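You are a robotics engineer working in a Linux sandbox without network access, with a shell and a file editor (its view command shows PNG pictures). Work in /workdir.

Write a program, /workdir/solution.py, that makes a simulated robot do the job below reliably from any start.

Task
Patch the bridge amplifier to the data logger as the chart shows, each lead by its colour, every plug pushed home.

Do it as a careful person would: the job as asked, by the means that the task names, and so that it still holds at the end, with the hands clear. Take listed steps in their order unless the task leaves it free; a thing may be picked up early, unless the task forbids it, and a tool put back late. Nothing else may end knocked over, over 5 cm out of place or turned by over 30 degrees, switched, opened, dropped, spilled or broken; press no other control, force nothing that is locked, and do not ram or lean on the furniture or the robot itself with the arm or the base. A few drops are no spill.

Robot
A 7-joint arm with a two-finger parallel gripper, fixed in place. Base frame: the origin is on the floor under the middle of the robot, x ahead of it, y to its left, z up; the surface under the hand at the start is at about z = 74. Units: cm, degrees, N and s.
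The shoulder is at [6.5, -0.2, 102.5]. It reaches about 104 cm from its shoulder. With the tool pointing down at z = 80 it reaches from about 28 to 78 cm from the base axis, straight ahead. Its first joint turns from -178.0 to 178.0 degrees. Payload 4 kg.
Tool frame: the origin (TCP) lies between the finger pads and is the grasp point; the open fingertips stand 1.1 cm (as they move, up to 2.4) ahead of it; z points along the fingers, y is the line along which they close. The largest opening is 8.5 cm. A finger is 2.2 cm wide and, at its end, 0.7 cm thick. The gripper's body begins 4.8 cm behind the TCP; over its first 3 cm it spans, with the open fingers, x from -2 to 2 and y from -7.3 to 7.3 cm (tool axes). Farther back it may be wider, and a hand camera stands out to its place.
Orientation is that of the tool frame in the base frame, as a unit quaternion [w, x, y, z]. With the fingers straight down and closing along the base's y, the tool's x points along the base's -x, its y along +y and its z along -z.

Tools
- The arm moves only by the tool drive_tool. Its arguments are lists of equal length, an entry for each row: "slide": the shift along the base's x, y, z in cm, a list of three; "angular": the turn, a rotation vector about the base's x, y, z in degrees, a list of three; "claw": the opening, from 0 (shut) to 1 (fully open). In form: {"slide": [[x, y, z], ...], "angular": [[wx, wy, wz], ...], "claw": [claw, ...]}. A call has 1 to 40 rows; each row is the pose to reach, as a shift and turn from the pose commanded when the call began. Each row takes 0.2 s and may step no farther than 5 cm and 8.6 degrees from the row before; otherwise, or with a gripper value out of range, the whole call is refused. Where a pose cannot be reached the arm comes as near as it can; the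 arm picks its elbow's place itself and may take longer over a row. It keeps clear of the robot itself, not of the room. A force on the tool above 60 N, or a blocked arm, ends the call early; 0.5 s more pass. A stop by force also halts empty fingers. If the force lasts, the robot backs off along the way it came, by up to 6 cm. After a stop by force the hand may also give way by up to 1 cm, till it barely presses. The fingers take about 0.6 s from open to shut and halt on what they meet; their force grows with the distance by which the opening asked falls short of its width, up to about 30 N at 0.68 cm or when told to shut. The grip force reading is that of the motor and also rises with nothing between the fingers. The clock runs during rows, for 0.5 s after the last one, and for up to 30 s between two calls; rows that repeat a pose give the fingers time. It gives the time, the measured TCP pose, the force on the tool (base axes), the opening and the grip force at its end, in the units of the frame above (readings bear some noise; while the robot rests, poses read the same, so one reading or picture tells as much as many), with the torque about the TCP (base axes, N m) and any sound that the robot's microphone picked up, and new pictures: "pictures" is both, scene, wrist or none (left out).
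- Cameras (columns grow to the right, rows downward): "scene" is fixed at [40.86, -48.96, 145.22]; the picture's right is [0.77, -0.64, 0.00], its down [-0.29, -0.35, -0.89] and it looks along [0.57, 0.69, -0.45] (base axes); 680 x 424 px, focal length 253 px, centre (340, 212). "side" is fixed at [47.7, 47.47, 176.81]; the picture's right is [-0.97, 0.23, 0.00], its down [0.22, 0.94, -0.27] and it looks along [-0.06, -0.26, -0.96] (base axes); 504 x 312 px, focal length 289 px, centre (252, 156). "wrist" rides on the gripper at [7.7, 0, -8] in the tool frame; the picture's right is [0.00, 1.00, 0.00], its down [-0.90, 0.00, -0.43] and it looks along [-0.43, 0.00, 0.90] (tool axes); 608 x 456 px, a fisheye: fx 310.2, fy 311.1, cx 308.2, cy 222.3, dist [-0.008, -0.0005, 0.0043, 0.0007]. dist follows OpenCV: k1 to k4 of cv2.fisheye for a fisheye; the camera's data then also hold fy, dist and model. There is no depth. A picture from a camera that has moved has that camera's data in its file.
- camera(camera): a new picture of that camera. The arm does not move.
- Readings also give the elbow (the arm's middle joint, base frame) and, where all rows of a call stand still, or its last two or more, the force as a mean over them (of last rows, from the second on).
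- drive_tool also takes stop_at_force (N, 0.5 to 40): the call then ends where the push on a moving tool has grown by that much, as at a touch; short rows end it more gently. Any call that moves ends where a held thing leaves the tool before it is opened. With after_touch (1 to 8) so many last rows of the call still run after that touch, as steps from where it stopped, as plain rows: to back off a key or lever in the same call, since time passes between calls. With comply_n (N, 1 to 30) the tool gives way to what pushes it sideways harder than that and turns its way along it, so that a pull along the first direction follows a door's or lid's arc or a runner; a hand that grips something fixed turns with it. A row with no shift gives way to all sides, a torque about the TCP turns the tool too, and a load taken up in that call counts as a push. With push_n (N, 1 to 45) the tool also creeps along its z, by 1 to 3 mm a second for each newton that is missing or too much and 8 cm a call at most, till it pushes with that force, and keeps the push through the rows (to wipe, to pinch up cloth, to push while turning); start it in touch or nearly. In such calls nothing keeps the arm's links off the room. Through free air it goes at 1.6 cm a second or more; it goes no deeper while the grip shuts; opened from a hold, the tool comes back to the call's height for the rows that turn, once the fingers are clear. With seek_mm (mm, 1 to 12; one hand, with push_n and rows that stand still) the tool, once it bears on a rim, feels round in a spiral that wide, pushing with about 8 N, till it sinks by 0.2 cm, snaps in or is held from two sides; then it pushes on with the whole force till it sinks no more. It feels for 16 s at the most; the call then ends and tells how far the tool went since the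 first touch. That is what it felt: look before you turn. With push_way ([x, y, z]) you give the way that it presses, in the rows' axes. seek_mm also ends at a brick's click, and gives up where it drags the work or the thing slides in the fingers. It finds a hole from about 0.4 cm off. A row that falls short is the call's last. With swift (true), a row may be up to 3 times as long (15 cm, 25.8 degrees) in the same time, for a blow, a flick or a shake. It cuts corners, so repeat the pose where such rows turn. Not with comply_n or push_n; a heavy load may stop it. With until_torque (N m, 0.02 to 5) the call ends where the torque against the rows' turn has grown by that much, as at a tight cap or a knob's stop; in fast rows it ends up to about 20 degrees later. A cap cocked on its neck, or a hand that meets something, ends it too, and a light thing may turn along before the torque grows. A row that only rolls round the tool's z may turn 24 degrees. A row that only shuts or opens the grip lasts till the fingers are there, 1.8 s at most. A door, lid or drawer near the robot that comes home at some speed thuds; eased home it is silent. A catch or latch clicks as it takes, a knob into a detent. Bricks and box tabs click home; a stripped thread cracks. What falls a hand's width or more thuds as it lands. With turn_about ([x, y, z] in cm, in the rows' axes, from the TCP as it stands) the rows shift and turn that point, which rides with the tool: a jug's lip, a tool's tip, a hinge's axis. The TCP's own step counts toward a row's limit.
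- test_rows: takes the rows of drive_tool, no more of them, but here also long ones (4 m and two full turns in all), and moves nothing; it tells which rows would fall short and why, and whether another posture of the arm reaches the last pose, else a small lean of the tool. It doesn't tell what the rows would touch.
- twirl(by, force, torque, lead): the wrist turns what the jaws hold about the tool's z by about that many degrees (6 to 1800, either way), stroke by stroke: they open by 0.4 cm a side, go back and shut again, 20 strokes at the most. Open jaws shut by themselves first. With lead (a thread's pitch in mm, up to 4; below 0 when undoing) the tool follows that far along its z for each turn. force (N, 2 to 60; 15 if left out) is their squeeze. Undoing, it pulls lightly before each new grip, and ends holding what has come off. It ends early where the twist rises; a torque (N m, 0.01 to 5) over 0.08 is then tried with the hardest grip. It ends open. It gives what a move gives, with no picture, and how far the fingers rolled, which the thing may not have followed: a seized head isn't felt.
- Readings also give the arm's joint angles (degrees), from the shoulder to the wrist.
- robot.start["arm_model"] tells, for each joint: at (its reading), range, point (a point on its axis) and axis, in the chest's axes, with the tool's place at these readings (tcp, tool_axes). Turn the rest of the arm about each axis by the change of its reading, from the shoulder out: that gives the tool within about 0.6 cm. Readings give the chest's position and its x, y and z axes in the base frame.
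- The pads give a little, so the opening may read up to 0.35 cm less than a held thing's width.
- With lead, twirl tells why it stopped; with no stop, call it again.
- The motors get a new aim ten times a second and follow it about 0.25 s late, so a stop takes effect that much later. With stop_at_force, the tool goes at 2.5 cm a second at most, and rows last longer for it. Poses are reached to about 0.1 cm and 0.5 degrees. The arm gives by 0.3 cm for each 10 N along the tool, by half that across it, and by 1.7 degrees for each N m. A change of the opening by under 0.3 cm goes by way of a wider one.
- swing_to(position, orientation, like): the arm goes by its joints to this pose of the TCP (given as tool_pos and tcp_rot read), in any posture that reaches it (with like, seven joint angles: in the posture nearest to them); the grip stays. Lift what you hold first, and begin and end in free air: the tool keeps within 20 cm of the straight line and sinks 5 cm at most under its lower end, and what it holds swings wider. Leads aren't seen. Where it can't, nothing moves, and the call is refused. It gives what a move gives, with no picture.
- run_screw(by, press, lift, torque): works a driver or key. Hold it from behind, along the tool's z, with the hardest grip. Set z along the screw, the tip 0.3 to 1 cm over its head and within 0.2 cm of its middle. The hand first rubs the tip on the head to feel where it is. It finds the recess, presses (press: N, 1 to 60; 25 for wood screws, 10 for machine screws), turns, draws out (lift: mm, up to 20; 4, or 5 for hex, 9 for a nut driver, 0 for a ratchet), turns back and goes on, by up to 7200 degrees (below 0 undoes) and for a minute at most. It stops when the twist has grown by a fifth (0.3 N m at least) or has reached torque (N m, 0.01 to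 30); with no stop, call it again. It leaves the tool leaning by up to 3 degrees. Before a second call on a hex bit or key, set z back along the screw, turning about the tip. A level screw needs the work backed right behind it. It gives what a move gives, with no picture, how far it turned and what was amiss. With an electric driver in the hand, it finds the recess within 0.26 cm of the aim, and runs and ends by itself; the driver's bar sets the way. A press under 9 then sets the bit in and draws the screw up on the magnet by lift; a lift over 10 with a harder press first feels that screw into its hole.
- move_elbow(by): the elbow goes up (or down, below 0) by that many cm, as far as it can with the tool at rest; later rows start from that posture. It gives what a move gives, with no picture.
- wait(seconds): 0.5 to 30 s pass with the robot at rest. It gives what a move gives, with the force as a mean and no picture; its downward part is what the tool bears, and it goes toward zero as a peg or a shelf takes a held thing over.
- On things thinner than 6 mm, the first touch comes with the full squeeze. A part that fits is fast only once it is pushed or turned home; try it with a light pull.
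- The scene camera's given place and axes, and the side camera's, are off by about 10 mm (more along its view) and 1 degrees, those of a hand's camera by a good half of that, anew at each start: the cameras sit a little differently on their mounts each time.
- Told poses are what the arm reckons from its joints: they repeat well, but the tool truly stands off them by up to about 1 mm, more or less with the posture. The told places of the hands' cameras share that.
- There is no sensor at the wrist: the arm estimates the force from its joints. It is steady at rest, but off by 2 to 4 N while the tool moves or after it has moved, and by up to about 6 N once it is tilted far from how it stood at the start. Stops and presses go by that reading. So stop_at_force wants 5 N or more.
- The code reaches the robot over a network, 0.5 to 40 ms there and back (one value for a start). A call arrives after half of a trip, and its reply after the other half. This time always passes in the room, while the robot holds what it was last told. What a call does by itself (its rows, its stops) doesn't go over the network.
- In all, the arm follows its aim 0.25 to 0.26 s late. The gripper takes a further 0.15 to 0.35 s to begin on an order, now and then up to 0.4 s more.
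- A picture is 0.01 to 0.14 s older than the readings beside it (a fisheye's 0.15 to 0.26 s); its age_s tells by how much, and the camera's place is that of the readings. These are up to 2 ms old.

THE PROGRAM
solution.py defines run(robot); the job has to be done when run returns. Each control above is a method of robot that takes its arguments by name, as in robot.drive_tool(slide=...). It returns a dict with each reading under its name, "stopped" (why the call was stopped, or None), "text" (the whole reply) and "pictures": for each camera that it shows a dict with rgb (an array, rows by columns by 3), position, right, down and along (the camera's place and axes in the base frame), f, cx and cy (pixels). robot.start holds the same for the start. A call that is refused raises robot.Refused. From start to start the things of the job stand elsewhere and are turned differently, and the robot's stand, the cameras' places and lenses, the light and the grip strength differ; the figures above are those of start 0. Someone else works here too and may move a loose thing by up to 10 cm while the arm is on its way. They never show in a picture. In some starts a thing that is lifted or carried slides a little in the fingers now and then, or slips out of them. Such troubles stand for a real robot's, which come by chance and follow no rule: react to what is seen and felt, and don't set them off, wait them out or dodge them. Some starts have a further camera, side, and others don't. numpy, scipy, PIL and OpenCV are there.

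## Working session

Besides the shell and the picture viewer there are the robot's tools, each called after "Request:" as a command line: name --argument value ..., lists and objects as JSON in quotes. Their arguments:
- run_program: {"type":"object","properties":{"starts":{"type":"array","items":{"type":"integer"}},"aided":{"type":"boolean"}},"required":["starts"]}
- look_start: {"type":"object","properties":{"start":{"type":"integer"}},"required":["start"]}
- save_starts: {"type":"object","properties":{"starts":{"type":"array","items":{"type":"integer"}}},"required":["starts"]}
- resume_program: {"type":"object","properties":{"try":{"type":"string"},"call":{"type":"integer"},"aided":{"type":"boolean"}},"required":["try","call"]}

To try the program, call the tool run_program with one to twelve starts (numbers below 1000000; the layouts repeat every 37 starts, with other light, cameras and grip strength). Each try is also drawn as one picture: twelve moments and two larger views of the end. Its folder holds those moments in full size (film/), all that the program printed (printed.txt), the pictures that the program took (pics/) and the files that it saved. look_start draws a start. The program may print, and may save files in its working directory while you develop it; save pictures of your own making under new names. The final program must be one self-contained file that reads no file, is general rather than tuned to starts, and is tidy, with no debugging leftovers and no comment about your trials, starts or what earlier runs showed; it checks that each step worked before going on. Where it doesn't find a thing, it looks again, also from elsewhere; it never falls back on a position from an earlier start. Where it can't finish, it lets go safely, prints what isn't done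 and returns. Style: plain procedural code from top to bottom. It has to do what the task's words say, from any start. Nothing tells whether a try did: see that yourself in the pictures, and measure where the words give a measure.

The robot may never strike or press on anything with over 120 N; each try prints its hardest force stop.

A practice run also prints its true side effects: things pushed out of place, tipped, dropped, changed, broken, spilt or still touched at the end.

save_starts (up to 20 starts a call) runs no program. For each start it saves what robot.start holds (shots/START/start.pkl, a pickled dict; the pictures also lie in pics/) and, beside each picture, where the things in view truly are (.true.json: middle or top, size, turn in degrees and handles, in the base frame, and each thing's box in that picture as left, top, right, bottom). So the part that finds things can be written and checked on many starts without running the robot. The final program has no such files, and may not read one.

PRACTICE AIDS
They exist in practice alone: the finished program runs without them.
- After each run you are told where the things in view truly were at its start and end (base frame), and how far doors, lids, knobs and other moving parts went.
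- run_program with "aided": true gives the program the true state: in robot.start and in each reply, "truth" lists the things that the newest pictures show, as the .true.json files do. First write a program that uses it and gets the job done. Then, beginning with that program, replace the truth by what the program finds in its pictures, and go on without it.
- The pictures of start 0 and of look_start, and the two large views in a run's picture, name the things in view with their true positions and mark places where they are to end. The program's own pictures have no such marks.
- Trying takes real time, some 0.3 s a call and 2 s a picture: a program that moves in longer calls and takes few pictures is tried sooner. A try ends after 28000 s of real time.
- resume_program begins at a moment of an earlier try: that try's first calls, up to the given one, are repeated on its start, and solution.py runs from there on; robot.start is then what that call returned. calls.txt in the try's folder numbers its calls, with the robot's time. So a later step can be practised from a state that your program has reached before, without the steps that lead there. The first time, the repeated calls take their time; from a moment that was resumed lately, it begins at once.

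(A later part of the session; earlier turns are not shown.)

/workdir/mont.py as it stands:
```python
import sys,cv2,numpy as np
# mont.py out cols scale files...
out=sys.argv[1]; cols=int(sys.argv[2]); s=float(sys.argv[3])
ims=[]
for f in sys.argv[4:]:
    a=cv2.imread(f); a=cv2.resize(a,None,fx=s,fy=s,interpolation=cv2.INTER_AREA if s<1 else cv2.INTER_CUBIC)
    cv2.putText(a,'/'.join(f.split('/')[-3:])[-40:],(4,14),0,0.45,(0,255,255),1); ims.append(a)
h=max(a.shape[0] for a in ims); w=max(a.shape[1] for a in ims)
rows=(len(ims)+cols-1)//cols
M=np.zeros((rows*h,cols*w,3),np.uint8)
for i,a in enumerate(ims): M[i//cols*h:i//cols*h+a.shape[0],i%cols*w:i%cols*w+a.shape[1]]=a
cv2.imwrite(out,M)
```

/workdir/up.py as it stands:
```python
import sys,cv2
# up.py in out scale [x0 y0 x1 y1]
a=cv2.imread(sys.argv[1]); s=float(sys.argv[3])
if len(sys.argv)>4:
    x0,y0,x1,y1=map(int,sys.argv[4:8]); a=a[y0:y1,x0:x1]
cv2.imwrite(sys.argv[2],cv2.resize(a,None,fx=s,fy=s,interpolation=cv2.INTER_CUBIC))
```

View /workdir/v/a.png

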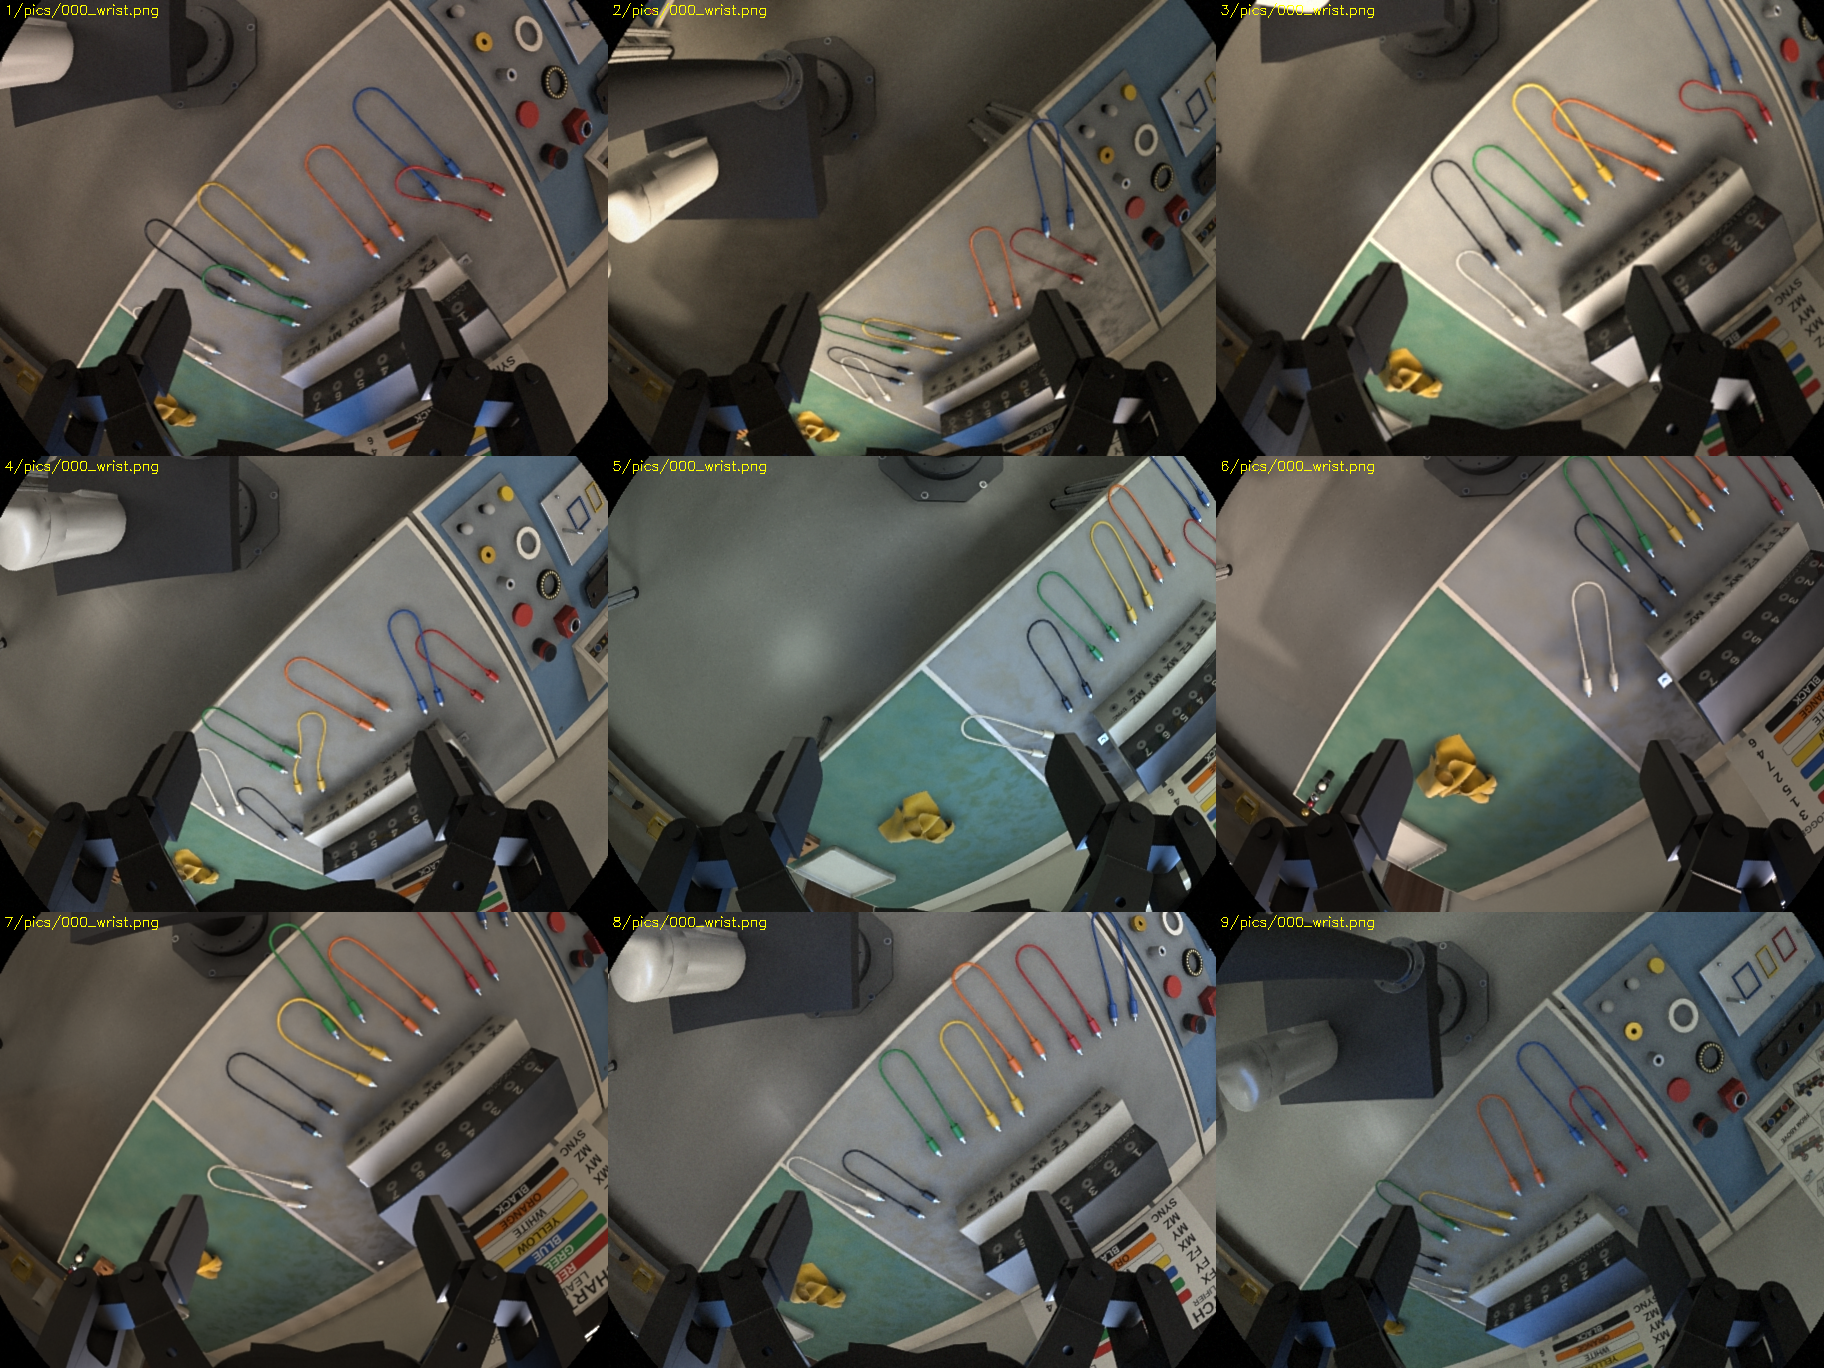

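View /workdir/v/b.png

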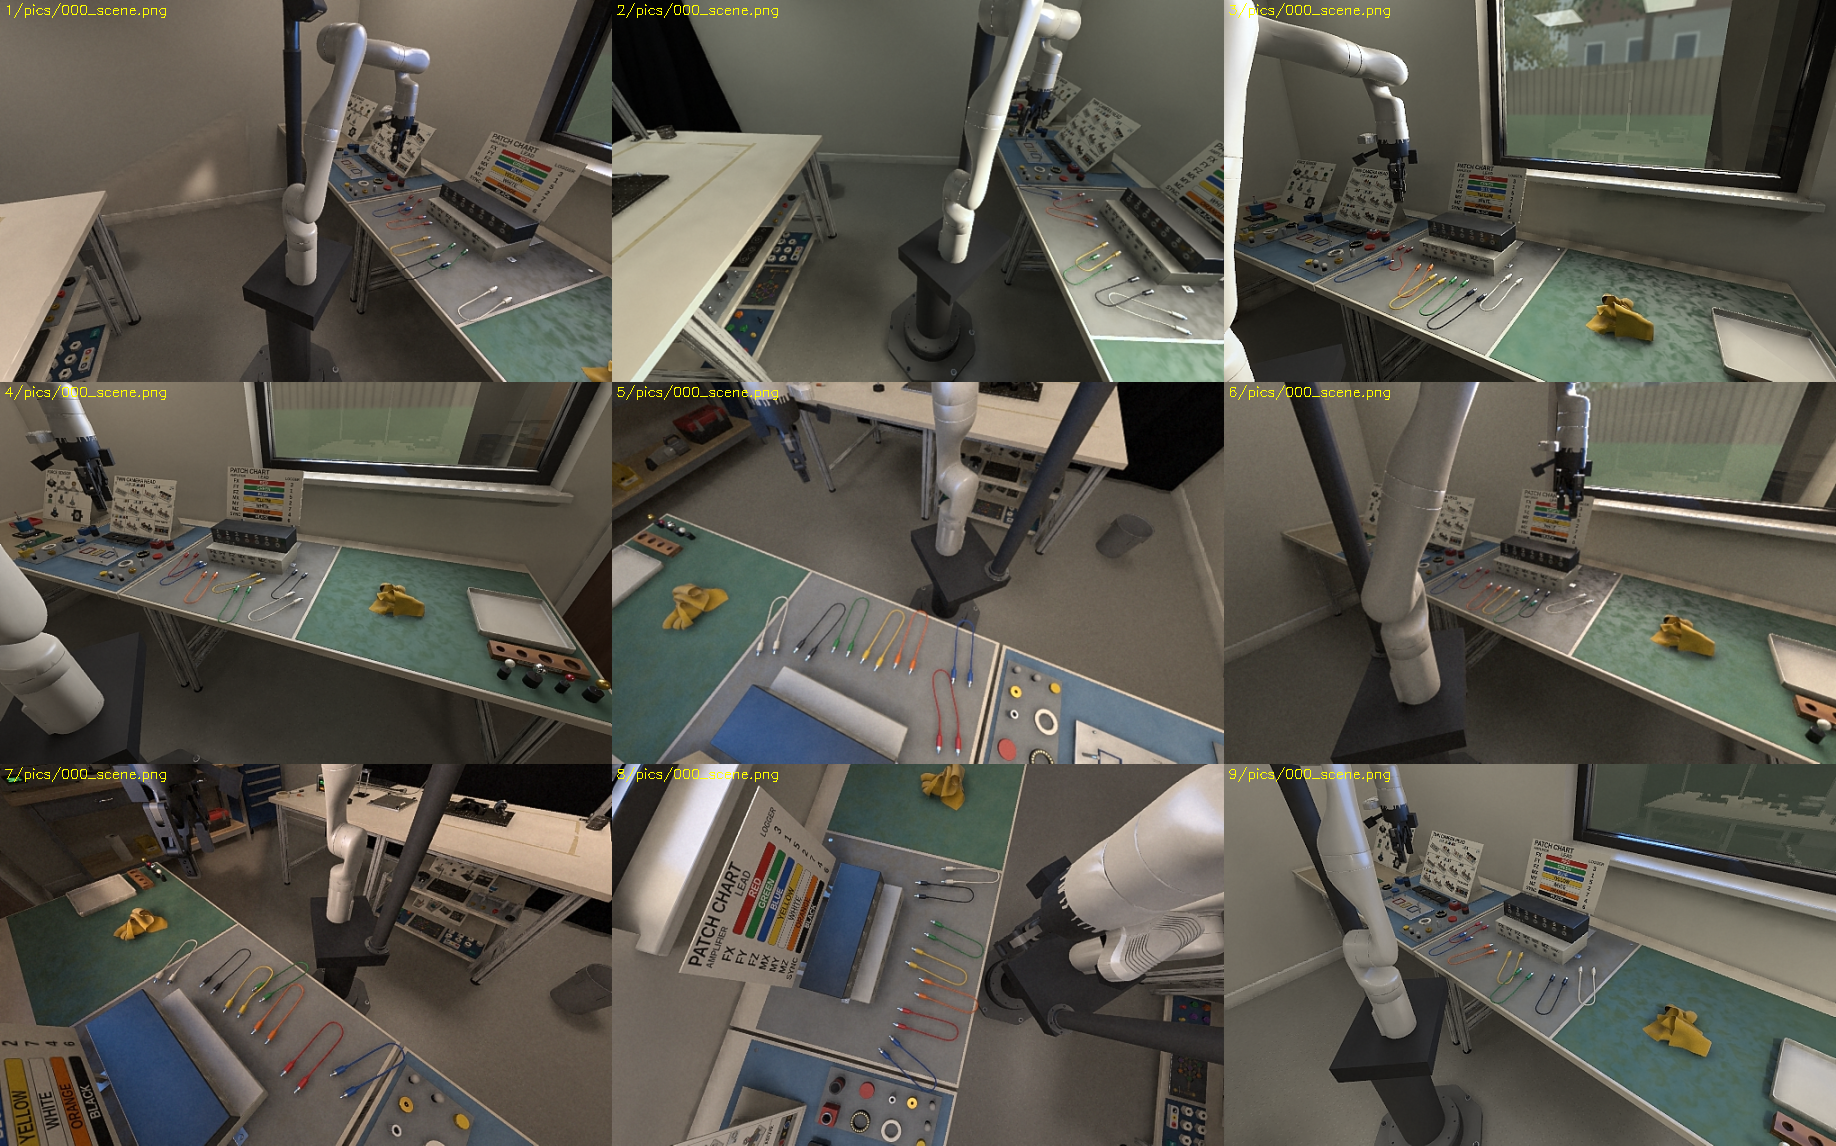

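```bash
cd /workdir; python3 mont.py v/a.png 4 0.75 shots/{10..21}/pics/000_wrist.png; python3 mont.py v/b.png 4 0.75 shots/{22..36}/pics/000_wrist.png;  python3 mont.py v/c.png 4 0.9 shots/{1..20}/pics/000_side.png
```

```text
(no output)
```

View /workdir/v/a.png

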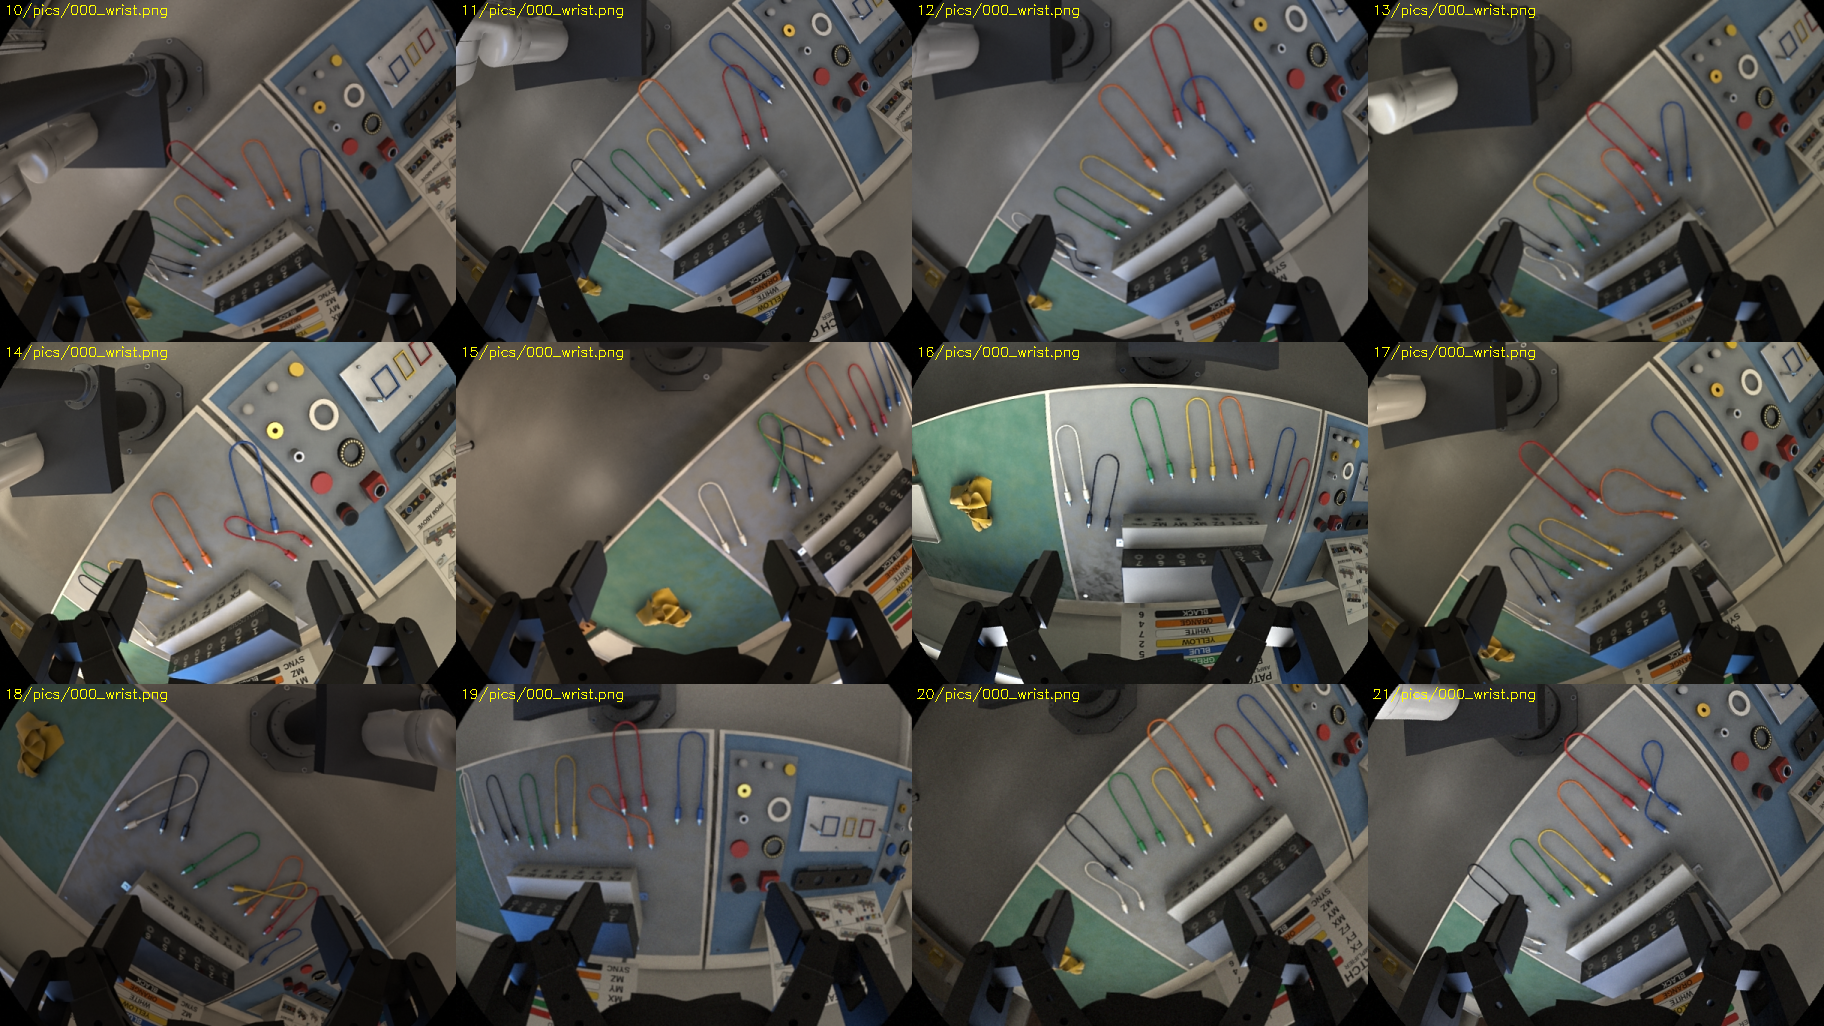

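View /workdir/v/b.png

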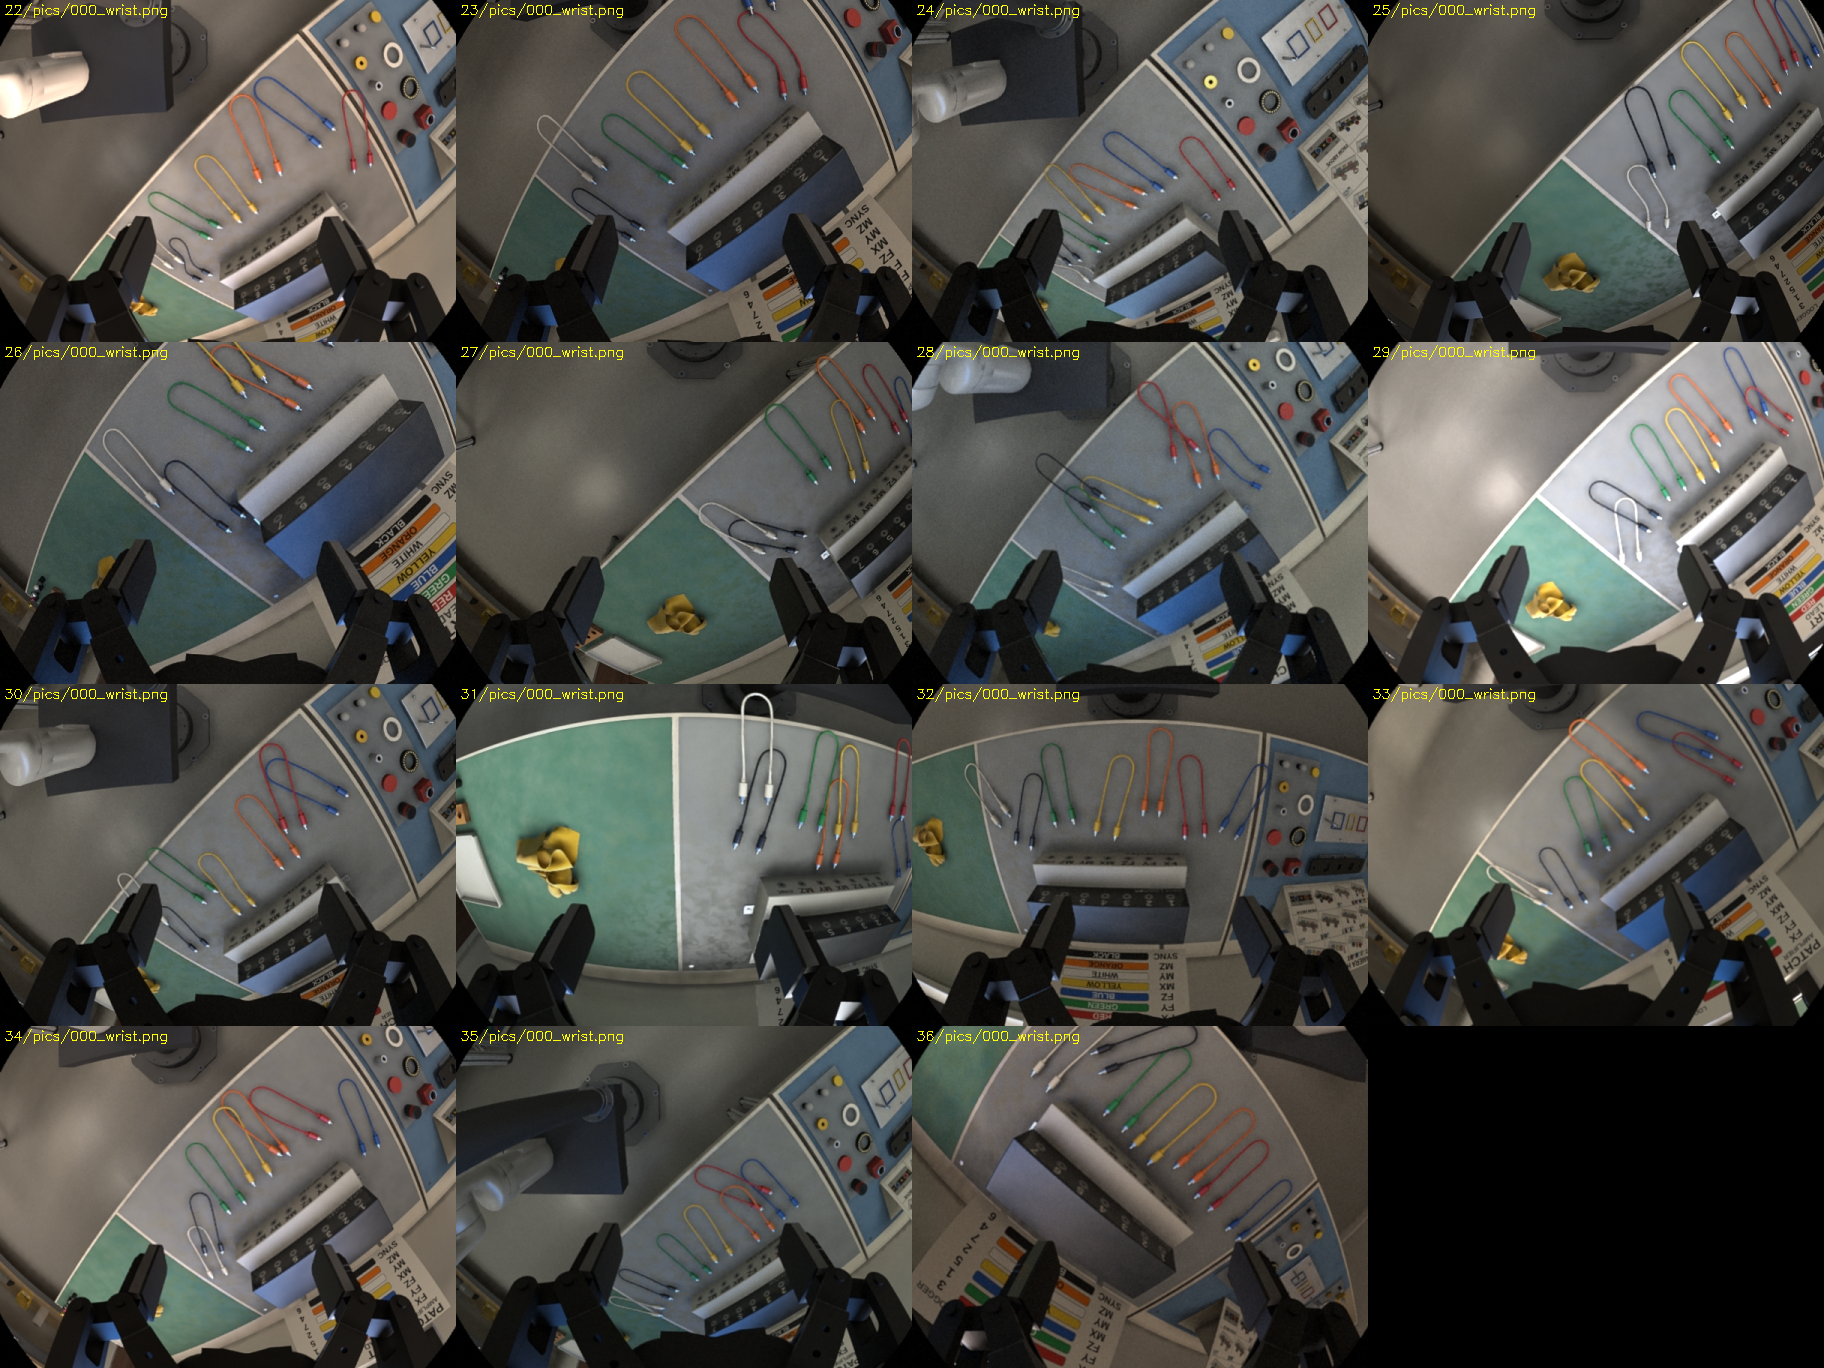

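```bash
cd /workdir; cat > geo.py <<'E'
import numpy as np, cv2, json, pickle
from scipy.spatial.transform import Rotation as Rot
def axes(p): return np.array([p['right'],p['down'],p['along']],float)
def ortho(A):
    u,s,v=np.linalg.svd(A); return u@v
def project(p,X):
    X=np.asarray(X,float); c=(X-np.asarray(p['position']))@ortho(axes(p)).T
    if p.get('model')=='fisheye':
        r=np.hypot(c[...,0],c[...,1])+1e-12; t=np.arctan2(r,c[...,2]); k=p['dist']; t2=t*t
        d=t*(1+t2*(k[0]+t2*(k[1]+t2*(k[2]+t2*k[3]))))/r
        return np.stack([p['cx']+p['f']*d*c[...,0],p['cy']+p['fy']*d*c[...,1]],-1)
    return np.stack([p['cx']+p['f']*c[...,0]/c[...,2],p['cy']+p['f']*c[...,1]/c[...,2]],-1)
def ray(p,uv):
    uv=np.asarray(uv,float)
    x=(uv[...,0]-p['cx'])/p['f']; y=(uv[...,1]-p['cy'])/p.get('fy',p['f'])
    if p.get('model')=='fisheye':
        d=np.hypot(x,y)+1e-12; t=d.copy(); k=p['dist']
        for _ in range(6):
            t2=t*t; t=d/(1+t2*(k[0]+t2*(k[1]+t2*(k[2]+t2*k[3]))))
        c=np.stack([np.sin(t)*x/d,np.sin(t)*y/d,np.cos(t)],-1)
    else:
        c=np.stack([x,y,np.ones_like(x)],-1); c/=np.linalg.norm(c,axis=-1,keepdims=True)
    return c@ortho(axes(p))
def onz(p,uv,z):
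    d=ray(p,uv); o=np.asarray(p['position']); return o+d*((z-o[2])/d[...,2])[...,None]
def tri(obs):
    A=np.zeros((3,3)); b=np.zeros(3)
    for p,uv in obs:
        d=ray(p,uv); M=np.eye(3)-np.outer(d,d); A+=M; b+=M@np.asarray(p['position'])
    return np.linalg.solve(A,b)
def load(f):
    p=json.load(open(f[:-4]+'.json')); p['rgb']=cv2.imread(f)[...,::-1].copy(); return p
E
python3 -c "
from geo import *
w=load('shots/0/pics/000_wrist.png'); s=load('shots/0/pics/000_scene.png')
for n,a,b in [('amp top L',(776,447),(362,445)),('amp top R',(462,697),(725,478)),('log top L',(853,551),(381,354)),('log top R',(500,786),(739,381)),('FX',(727,457),(402,482)),('SYNC',(487,656),(689,507)),('1',(795,553),(421,386)),('6',(561,718),(658,404))]:
    print(n,tri([(w,np.array(a)/2),(s,np.array(b)/4+[60,170])]).round(1))
"
```

```text
amp top L [33.3 47.9 82.9]
amp top R [57.2 25.  81.6]
log top L [36.8 51.3 89.3]
log top R [60.9 28.7 88.1]
FX [35.4 45.4 79.5]
SYNC [54.4 27.  78.8]
1 [38.8 48.9 86.2]
6 [54.9 33.9 85.3]
```

```bash
cd /workdir; cat > xl.py <<'E'
import time, pickle
import numpy as np
from scipy.spatial.transform import Rotation as Rot
S={}
def quat(r):
    w,x,y,z=r['tcp_rot']; return Rot.from_quat([x,y,z,w])
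def begin(robot):
    S['p']=np.array(robot.start['tool_pos'],float); S['R']=quat(robot.start); S['claw']=1.0; S['log']=[]
def ori(yaw,pitch=0,roll=0):
    return Rot.from_euler('z',yaw,degrees=True)*Rot.from_euler('y',-pitch,degrees=True)*Rot.from_euler('x',roll,degrees=True)*Rot.from_euler('y',180,degrees=True)
def go(robot,p=None,R=None,claw=None,step=4.0,hold=0,**kw):
    p=S['p'] if p is None else np.array(p,float); R=S['R'] if R is None else R; claw=S['claw'] if claw is None else claw
    d=p-S['p']; w=(R*S['R'].inv()).as_rotvec(degrees=True)
    n=max(1,int(np.ceil(max(np.linalg.norm(d)/step,np.linalg.norm(w)/8))))
    f=[(i+1)/n for i in range(n)]+[1]*hold
    t=time.time()
    r=robot.drive_tool(slide=[list(d*k) for k in f],angular=[list(w*k) for k in f],claw=[claw]*len(f),**kw)
    S['p']=p;S['R']=R;S['claw']=claw
    if r['stopped']: S['p']=np.array(r['tool_pos']); S['R']=quat(r)
    print('--go',p.round(2),'real %.1f'%(time.time()-t),r['text'].replace('\n',' | '),flush=True)
    S['log'].append(r)
    return r
E
cat xl.py > solution.py; cat >> solution.py <<'E'
def run(robot):
    begin(robot)
    c=np.array([45,36,0.]); psi=46; n=np.array([np.cos(np.radians(psi)),np.sin(np.radians(psi)),0]); l=np.array([-n[1],n[0],0]); Z=np.array([0,0,1.])
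    go(robot,c-12*n+100*Z,ori(psi),pictures='both')
    go(robot,c-12*n+90*Z,ori(psi,20),pictures='wrist')
    go(robot,c-8*n+100*Z,ori(psi,45),pictures='wrist')
    for s in (8,0,-8):
        go(robot,c-6*n+s*l+84*Z,ori(psi,20),pictures='wrist')
    for s in (-8,0,8):
        go(robot,c-0*n+s*l+88*Z,ori(psi,20),pictures='wrist')
    go(robot,c-8*n+84*Z,ori(psi,0),pictures='wrist')
    go(robot,c-8*n+80*Z,ori(psi,0),claw=0.3,hold=3,pictures='wrist')
    pickle.dump(S['log'],open('log.pkl','wb'))
E
```

```text
(no output)
```

Request:
run_program --starts '[0]' --aided true

```text
start 0: the program ran to its end; ended at 15 s after 11 calls; force stops 0; side effects: none; picture: runs/003_start0/film.png
truly, at the start (base frame, cm): red lead middle [22.5, 46.1, 74.3]; red plug middle [24.6, 56.0, 74.7], turned 156.0 degrees; red plug middle [28.8, 54.2, 74.7], turned 154.0 degrees; green lead middle [37.8, 12.0, 74.5]; green plug middle [41.8, 21.5, 74.7], turned 146.0 degrees; green plug middle [46.1, 17.9, 74.7], turned 140.0 degrees; blue lead middle [21.7, 35.9, 74.3]; blue plug middle [26.6, 44.6, 74.7], turned 139.0 degrees; blue plug middle [29.5, 42.4, 74.7], turned 142.0 degrees; yellow lead middle [40.9, 21.3, 74.3]; yellow plug middle [43.6, 31.1, 74.7], turned 151.0 degrees; yellow plug middle [47.7, 28.9, 74.7], turned 152.0 degrees; white lead middle [55.7, 8.6, 74.3]; white plug middle [64.1, 14.8, 74.7], turned 103.0 degrees; white plug middle [65.1, 10.3, 74.7], turned 103.0 degrees; orange lead middle [33.5, 28.5, 74.3]
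truly, at the end (base frame, cm): red lead middle [22.5, 46.1, 74.3]; red plug middle [24.6, 56.0, 74.7], turned 156.0 degrees; red plug middle [28.8, 54.2, 74.7], turned 154.0 degrees; green lead middle [37.8, 12.0, 74.5]; green plug middle [41.8, 21.5, 74.7], turned 146.0 degrees; green plug middle [46.1, 17.9, 74.7], turned 140.0 degrees; blue lead middle [21.7, 35.9, 74.3]; blue plug middle [26.6, 44.6, 74.7], turned 139.0 degrees; blue plug middle [29.5, 42.4, 74.7], turned 142.0 degrees; yellow lead middle [40.9, 21.3, 74.3]; yellow plug middle [43.6, 31.1, 74.7], turned 151.0 degrees; yellow plug middle [47.7, 28.9, 74.7], turned 152.0 degrees; white lead middle [55.7, 8.6, 74.3]; white plug middle [64.1, 14.8, 74.7], turned 103.0 degrees; white plug middle [65.1, 10.3, 74.7], turned 103.0 degrees; orange lead middle [33.5, 28.5, 74.3]
, 0.0], [0.0, 1.0, 0.0], [0.0, 0.0, 1.0]]
--go [50.75 30.44 88.  ] real 2.0 time_s: 10.0 | tool_pos: [50.65, 30.39, 87.99] | tcp_rot: [0.159, -0.385, 0.907, 0.068] | wrist_force: [0.4, -2.2, -1.7] | wrist_torque: [0.52, 0.01, 0.27] | grip_width: 8.53 | finger_force: 0.0 | joint angles: [3.8, 37.4, -41.9, 102.6, 39.2, 33.0, 160.3] | elbow: [31.19, 1.0, 136.18] | joints allow a turn about the tool's z of: [360.0, -40.0] | chest position: [-0.01, -0.01, 102.47] | chest axes: [[1.0, 0.0, 0.0], [0.0, 1.0, 0.0], [0.0, 0.0, 1.0]]
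--go [45. 36. 88.] real 1.9 time_s: 10.9 | tool_pos: [44.91, 36.0, 88.0] | tcp_rot: [0.161, -0.385, 0.906, 0.067] | wrist_force: [-0.2, -0.3, -1.8] | wrist_torque: [0.28, -0.16, 0.12] | grip_width: 8.53 | finger_force: 0.1 | joint angles: [16.3, 34.6, -37.8, 105.4, 41.5, 31.4, 147.6] | elbow: [28.79, 6.01, 137.3] | joints allow a turn about the tool's z of: [360.0, -50.0] | chest position: [-0.01, -0.01, 102.47] | chest axes: [[1.0, 0.0, 0.0], [0.0, 1.0, 0.0], [0.0, 0.0, 1.0]]
--go [39.25 41.56 88.  ] real 2.1 time_s: 11.8 | tool_pos: [39.26, 41.51, 88.02] | tcp_rot: [0.161, -0.384, 0.907, 0.067] | wrist_force: [1.7, -1.7, 0.4] | wrist_torque: [0.35, 0.16, 0.32] | grip_width: 8.53 | finger_force: 0.1 | joint angles: [29.1, 33.9, -34.5, 105.0, 43.5, 32.6, 135.8] | elbow: [26.6, 10.7, 137.59] | joints allow a turn about the tool's z of: [360.0, -60.0] | chest position: [-0.01, -0.01, 102.47] | chest axes: [[1.0, 0.0, 0.0], [0.0, 1.0, 0.0], [0.0, 0.0, 1.0]]
--go [39.44 30.25 84.  ] real 2.0 time_s: 13.0 | tool_pos: [39.42, 30.28, 84.08] | tcp_rot: [0.0, -0.392, 0.92, 0.003] | wrist_force: [1.4, 1.7, -1.2] | wrist_torque: [-0.29, 0.29, 0.11] | grip_width: 8.53 | finger_force: 0.1 | joint angles: [15.8, 40.6, -40.5, 101.5, 32.9, 50.3, 155.0] | elbow: [32.19, 6.7, 134.71] | joints allow a turn about the tool's z of: [360.0, -50.0] | chest position: [-0.01, -0.01, 102.47] | chest axes: [[1.0, 0.0, 0.0], [0.0, 1.0, 0.0], [0.0, 0.0, 1.0]]
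--go [39.44 30.25 80.  ] real 2.5 time_s: 14.8 | tool_pos: [39.37, 30.27, 80.04] | tcp_rot: [0.0, -0.391, 0.92, 0.002] | wrist_force: [0.7, -1.1, -0.5] | mean force: [0.94, -0.71, -0.9] | wrist_torque: [0.15, 0.05, 0.04] | grip_width: 2.55 | finger_force: 0.0 | joint angles: [17.9, 44.3, -37.4, 103.4, 36.6, 44.9, 151.9] | elbow: [33.9, 8.3, 132.9] | joints allow a turn about the tool's z of: [360.0, -50.0] | chest position: [-0.01, -0.01, 102.47] | chest axes: [[1.0, 0.0, 0.0], [0.0, 1.0, 0.0], [0.0, 0.0, 1.0]]
```

```bash
cd /workdir; ls -R runs/003_start0 | head -80; cat runs/003_start0/calls.txt | cut -c1-250; cut -c1-330 runs/003_start0/printed.txt | head -7
```

```text
runs/003_start0:
calls.txt
film
film.png
log.pkl
pics
printed.txt
solution.py

runs/003_start0/film:
00_0s.png
01_0s.png
02_2s.png
03_2s.png
04_2s.png
05_7s.png
06_7s.png
07_13s.png
08_13s.png
09_13s.png
10_15s.png
11_15s.png

runs/003_start0/pics:
000_scene.json
000_scene.png
000_side.json
000_side.png
000_wrist.json
000_wrist.png
001_scene.json
001_scene.png
001_wrist.json
001_wrist.png
002_wrist.json
002_wrist.png
003_wrist.json
003_wrist.png
004_wrist.json
004_wrist.png
006_wrist.json
006_wrist.png
007_wrist.json
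007_wrist.png
008_wrist.json
008_wrist.png
009_wrist.json
009_wrist.png
010_wrist.json
010_wrist.png
011_wrist.json
011_wrist.png
013_wrist.json
013_wrist.png
1 2.1 s drive_tool
2 3.5 s drive_tool
3 4.8 s drive_tool
4 7.1 s drive_tool
5 8.1 s drive_tool
6 9.0 s drive_tool
7 10.0 s drive_tool
8 10.9 s drive_tool
9 11.8 s drive_tool
10 13.0 s drive_tool
11 14.8 s drive_tool
--go [ 36.66  27.37 100.  ] real 3.9 time_s: 2.1 | tool_pos: [36.66, 27.35, 100.03] | tcp_rot: [-0.001, -0.391, 0.92, 0.001] | wrist_force: [1.7, -2.4, -1.5] | wrist_torque: [0.34, 0.24, 0.15] | grip_width: 8.53 | finger_force: 0.1 | joint angles: [20.9, 18.9, -27.7, 94.8, 9.2, 68.6, 175.4] | elbow: [18.7, 4.18, 142.4] | joints 
--go [36.66 27.37 90.  ] real 2.7 time_s: 3.5 | tool_pos: [36.59, 27.37, 90.0] | tcp_rot: [0.159, -0.385, 0.907, 0.067] | wrist_force: [1.8, 0.8, -2.7] | wrist_torque: [0.1, 0.12, 0.19] | grip_width: 8.53 | finger_force: 0.1 | joint angles: [9.3, 18.6, -38.1, 124.9, 28.7, 22.5, 157.2] | elbow: [19.0, 1.39, 142.49] | joints allow
--go [ 39.44  30.25 100.  ] real 2.6 time_s: 4.8 | tool_pos: [39.4, 30.18, 99.97] | tcp_rot: [0.353, -0.361, 0.85, 0.148] | wrist_force: [0.2, -1.6, -2.7] | wrist_torque: [0.43, -0.41, 0.16] | grip_width: 8.53 | finger_force: 0.1 | joint angles: [-11.5, 5.3, -52.4, 132.9, 31.4, -1.0, 155.3] | elbow: [9.19, -1.52, 144.41] | joint
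--go [35.08 37.24 84.  ] real 3.2 time_s: 7.1 | tool_pos: [35.09, 37.23, 83.94] | tcp_rot: [0.16, -0.385, 0.907, 0.068] | wrist_force: [2.4, -1.4, -1.2] | wrist_torque: [0.2, 0.08, 0.24] | grip_width: 8.53 | finger_force: 0.1 | joint angles: [44.5, 29.0, -12.2, 119.1, 35.3, 15.2, 139.0] | elbow: [20.89, 13.81, 139.31] | joints a
--go [40.83 31.68 84.  ] real 2.1 time_s: 8.1 | tool_pos: [40.76, 31.74, 83.98] | tcp_rot: [0.16, -0.386, 0.906, 0.07] | wrist_force: [-1.1, 0.3, 0.6] | wrist_torque: [-0.08, -0.2, -0.01] | grip_width: 8.53 | finger_force: 0.1 | joint angles: [25.8, 29.9, -20.6, 119.2, 35.6, 14.8, 151.0] | elbow: [25.0, 8.5, 139.11] | joints all
--go [46.59 26.13 84.  ] real 1.8 time_s: 9.0 | tool_pos: [46.53, 26.11, 83.94] | tcp_rot: [0.16, -0.385, 0.906, 0.069] | wrist_force: [-0.8, -0.3, -1.7] | wrist_torque: [0.26, -0.07, 0.17] | grip_width: 8.53 | finger_force: 0.2 | joint angles: [5.4, 33.9, -32.7, 116.2, 41.0, 18.7, 158.3] | elbow: [29.11, 1.59, 137.59] | joints 
--go [50.75 30.44 88.  ] real 2.0 time_s: 10.0 | tool_pos: [50.65, 30.39, 87.99] | tcp_rot: [0.159, -0.385, 0.907, 0.068] | wrist_force: [0.4, -2.2, -1.7] | wrist_torque: [0.52, 0.01, 0.27] | grip_width: 8.53 | finger_force: 0.0 | joint angles: [3.8, 37.4, -41.9, 102.6, 39.2, 33.0, 160.3] | elbow: [31.19, 1.0, 136.18] | joints a
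```

View /workdir/runs/003_start0/film.png

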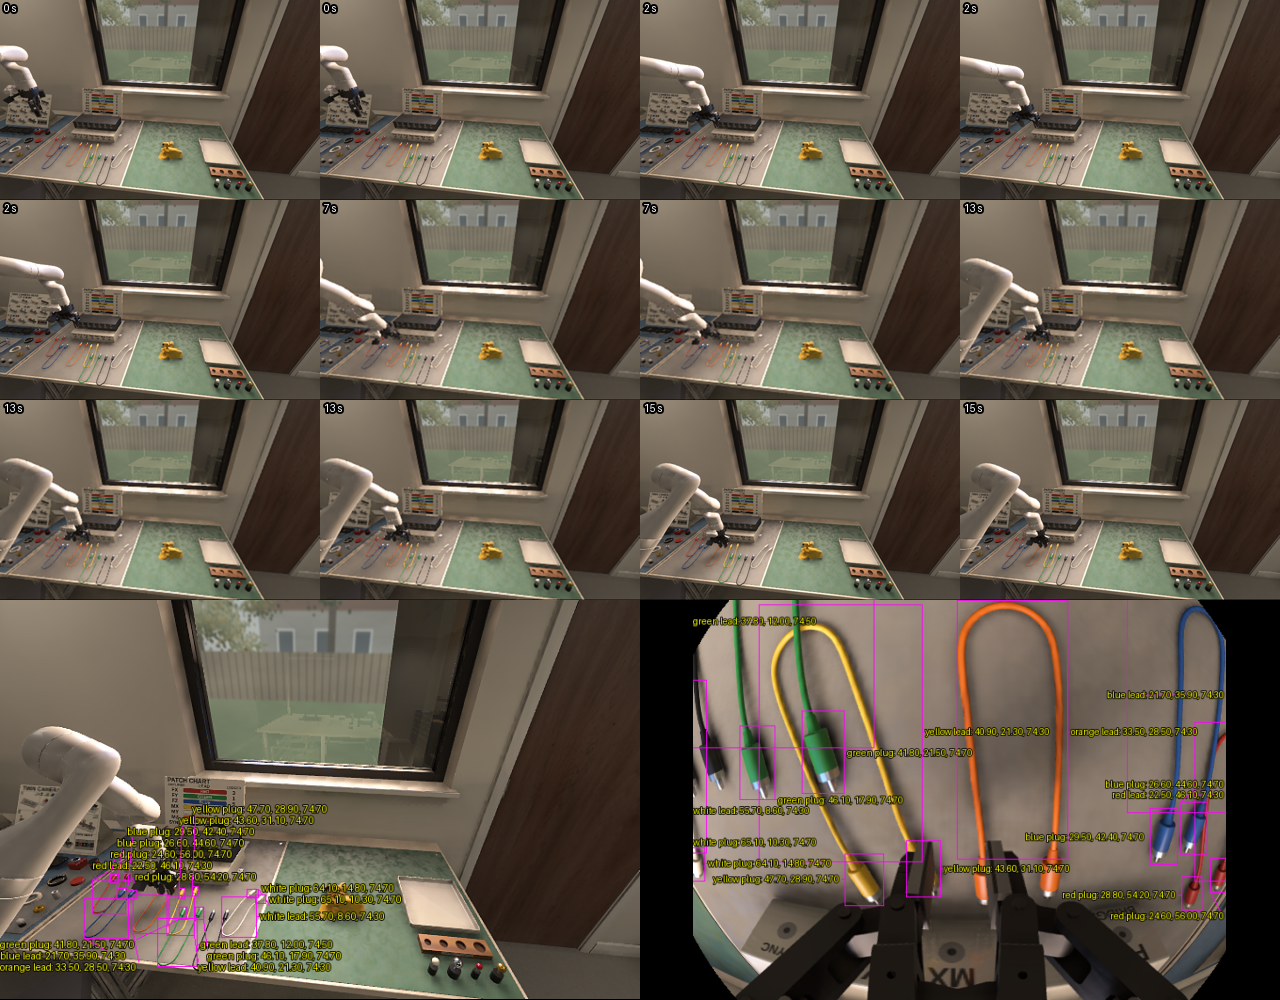

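```bash
cd /workdir; R=runs/003_start0/pics; python3 mont.py v/a.png 3 1 $R/{001,002,003,004,006,007,008,009,011}_wrist.png; python3 up.py $R/013_wrist.png v/b.png 2
```

```text
(no output)
```

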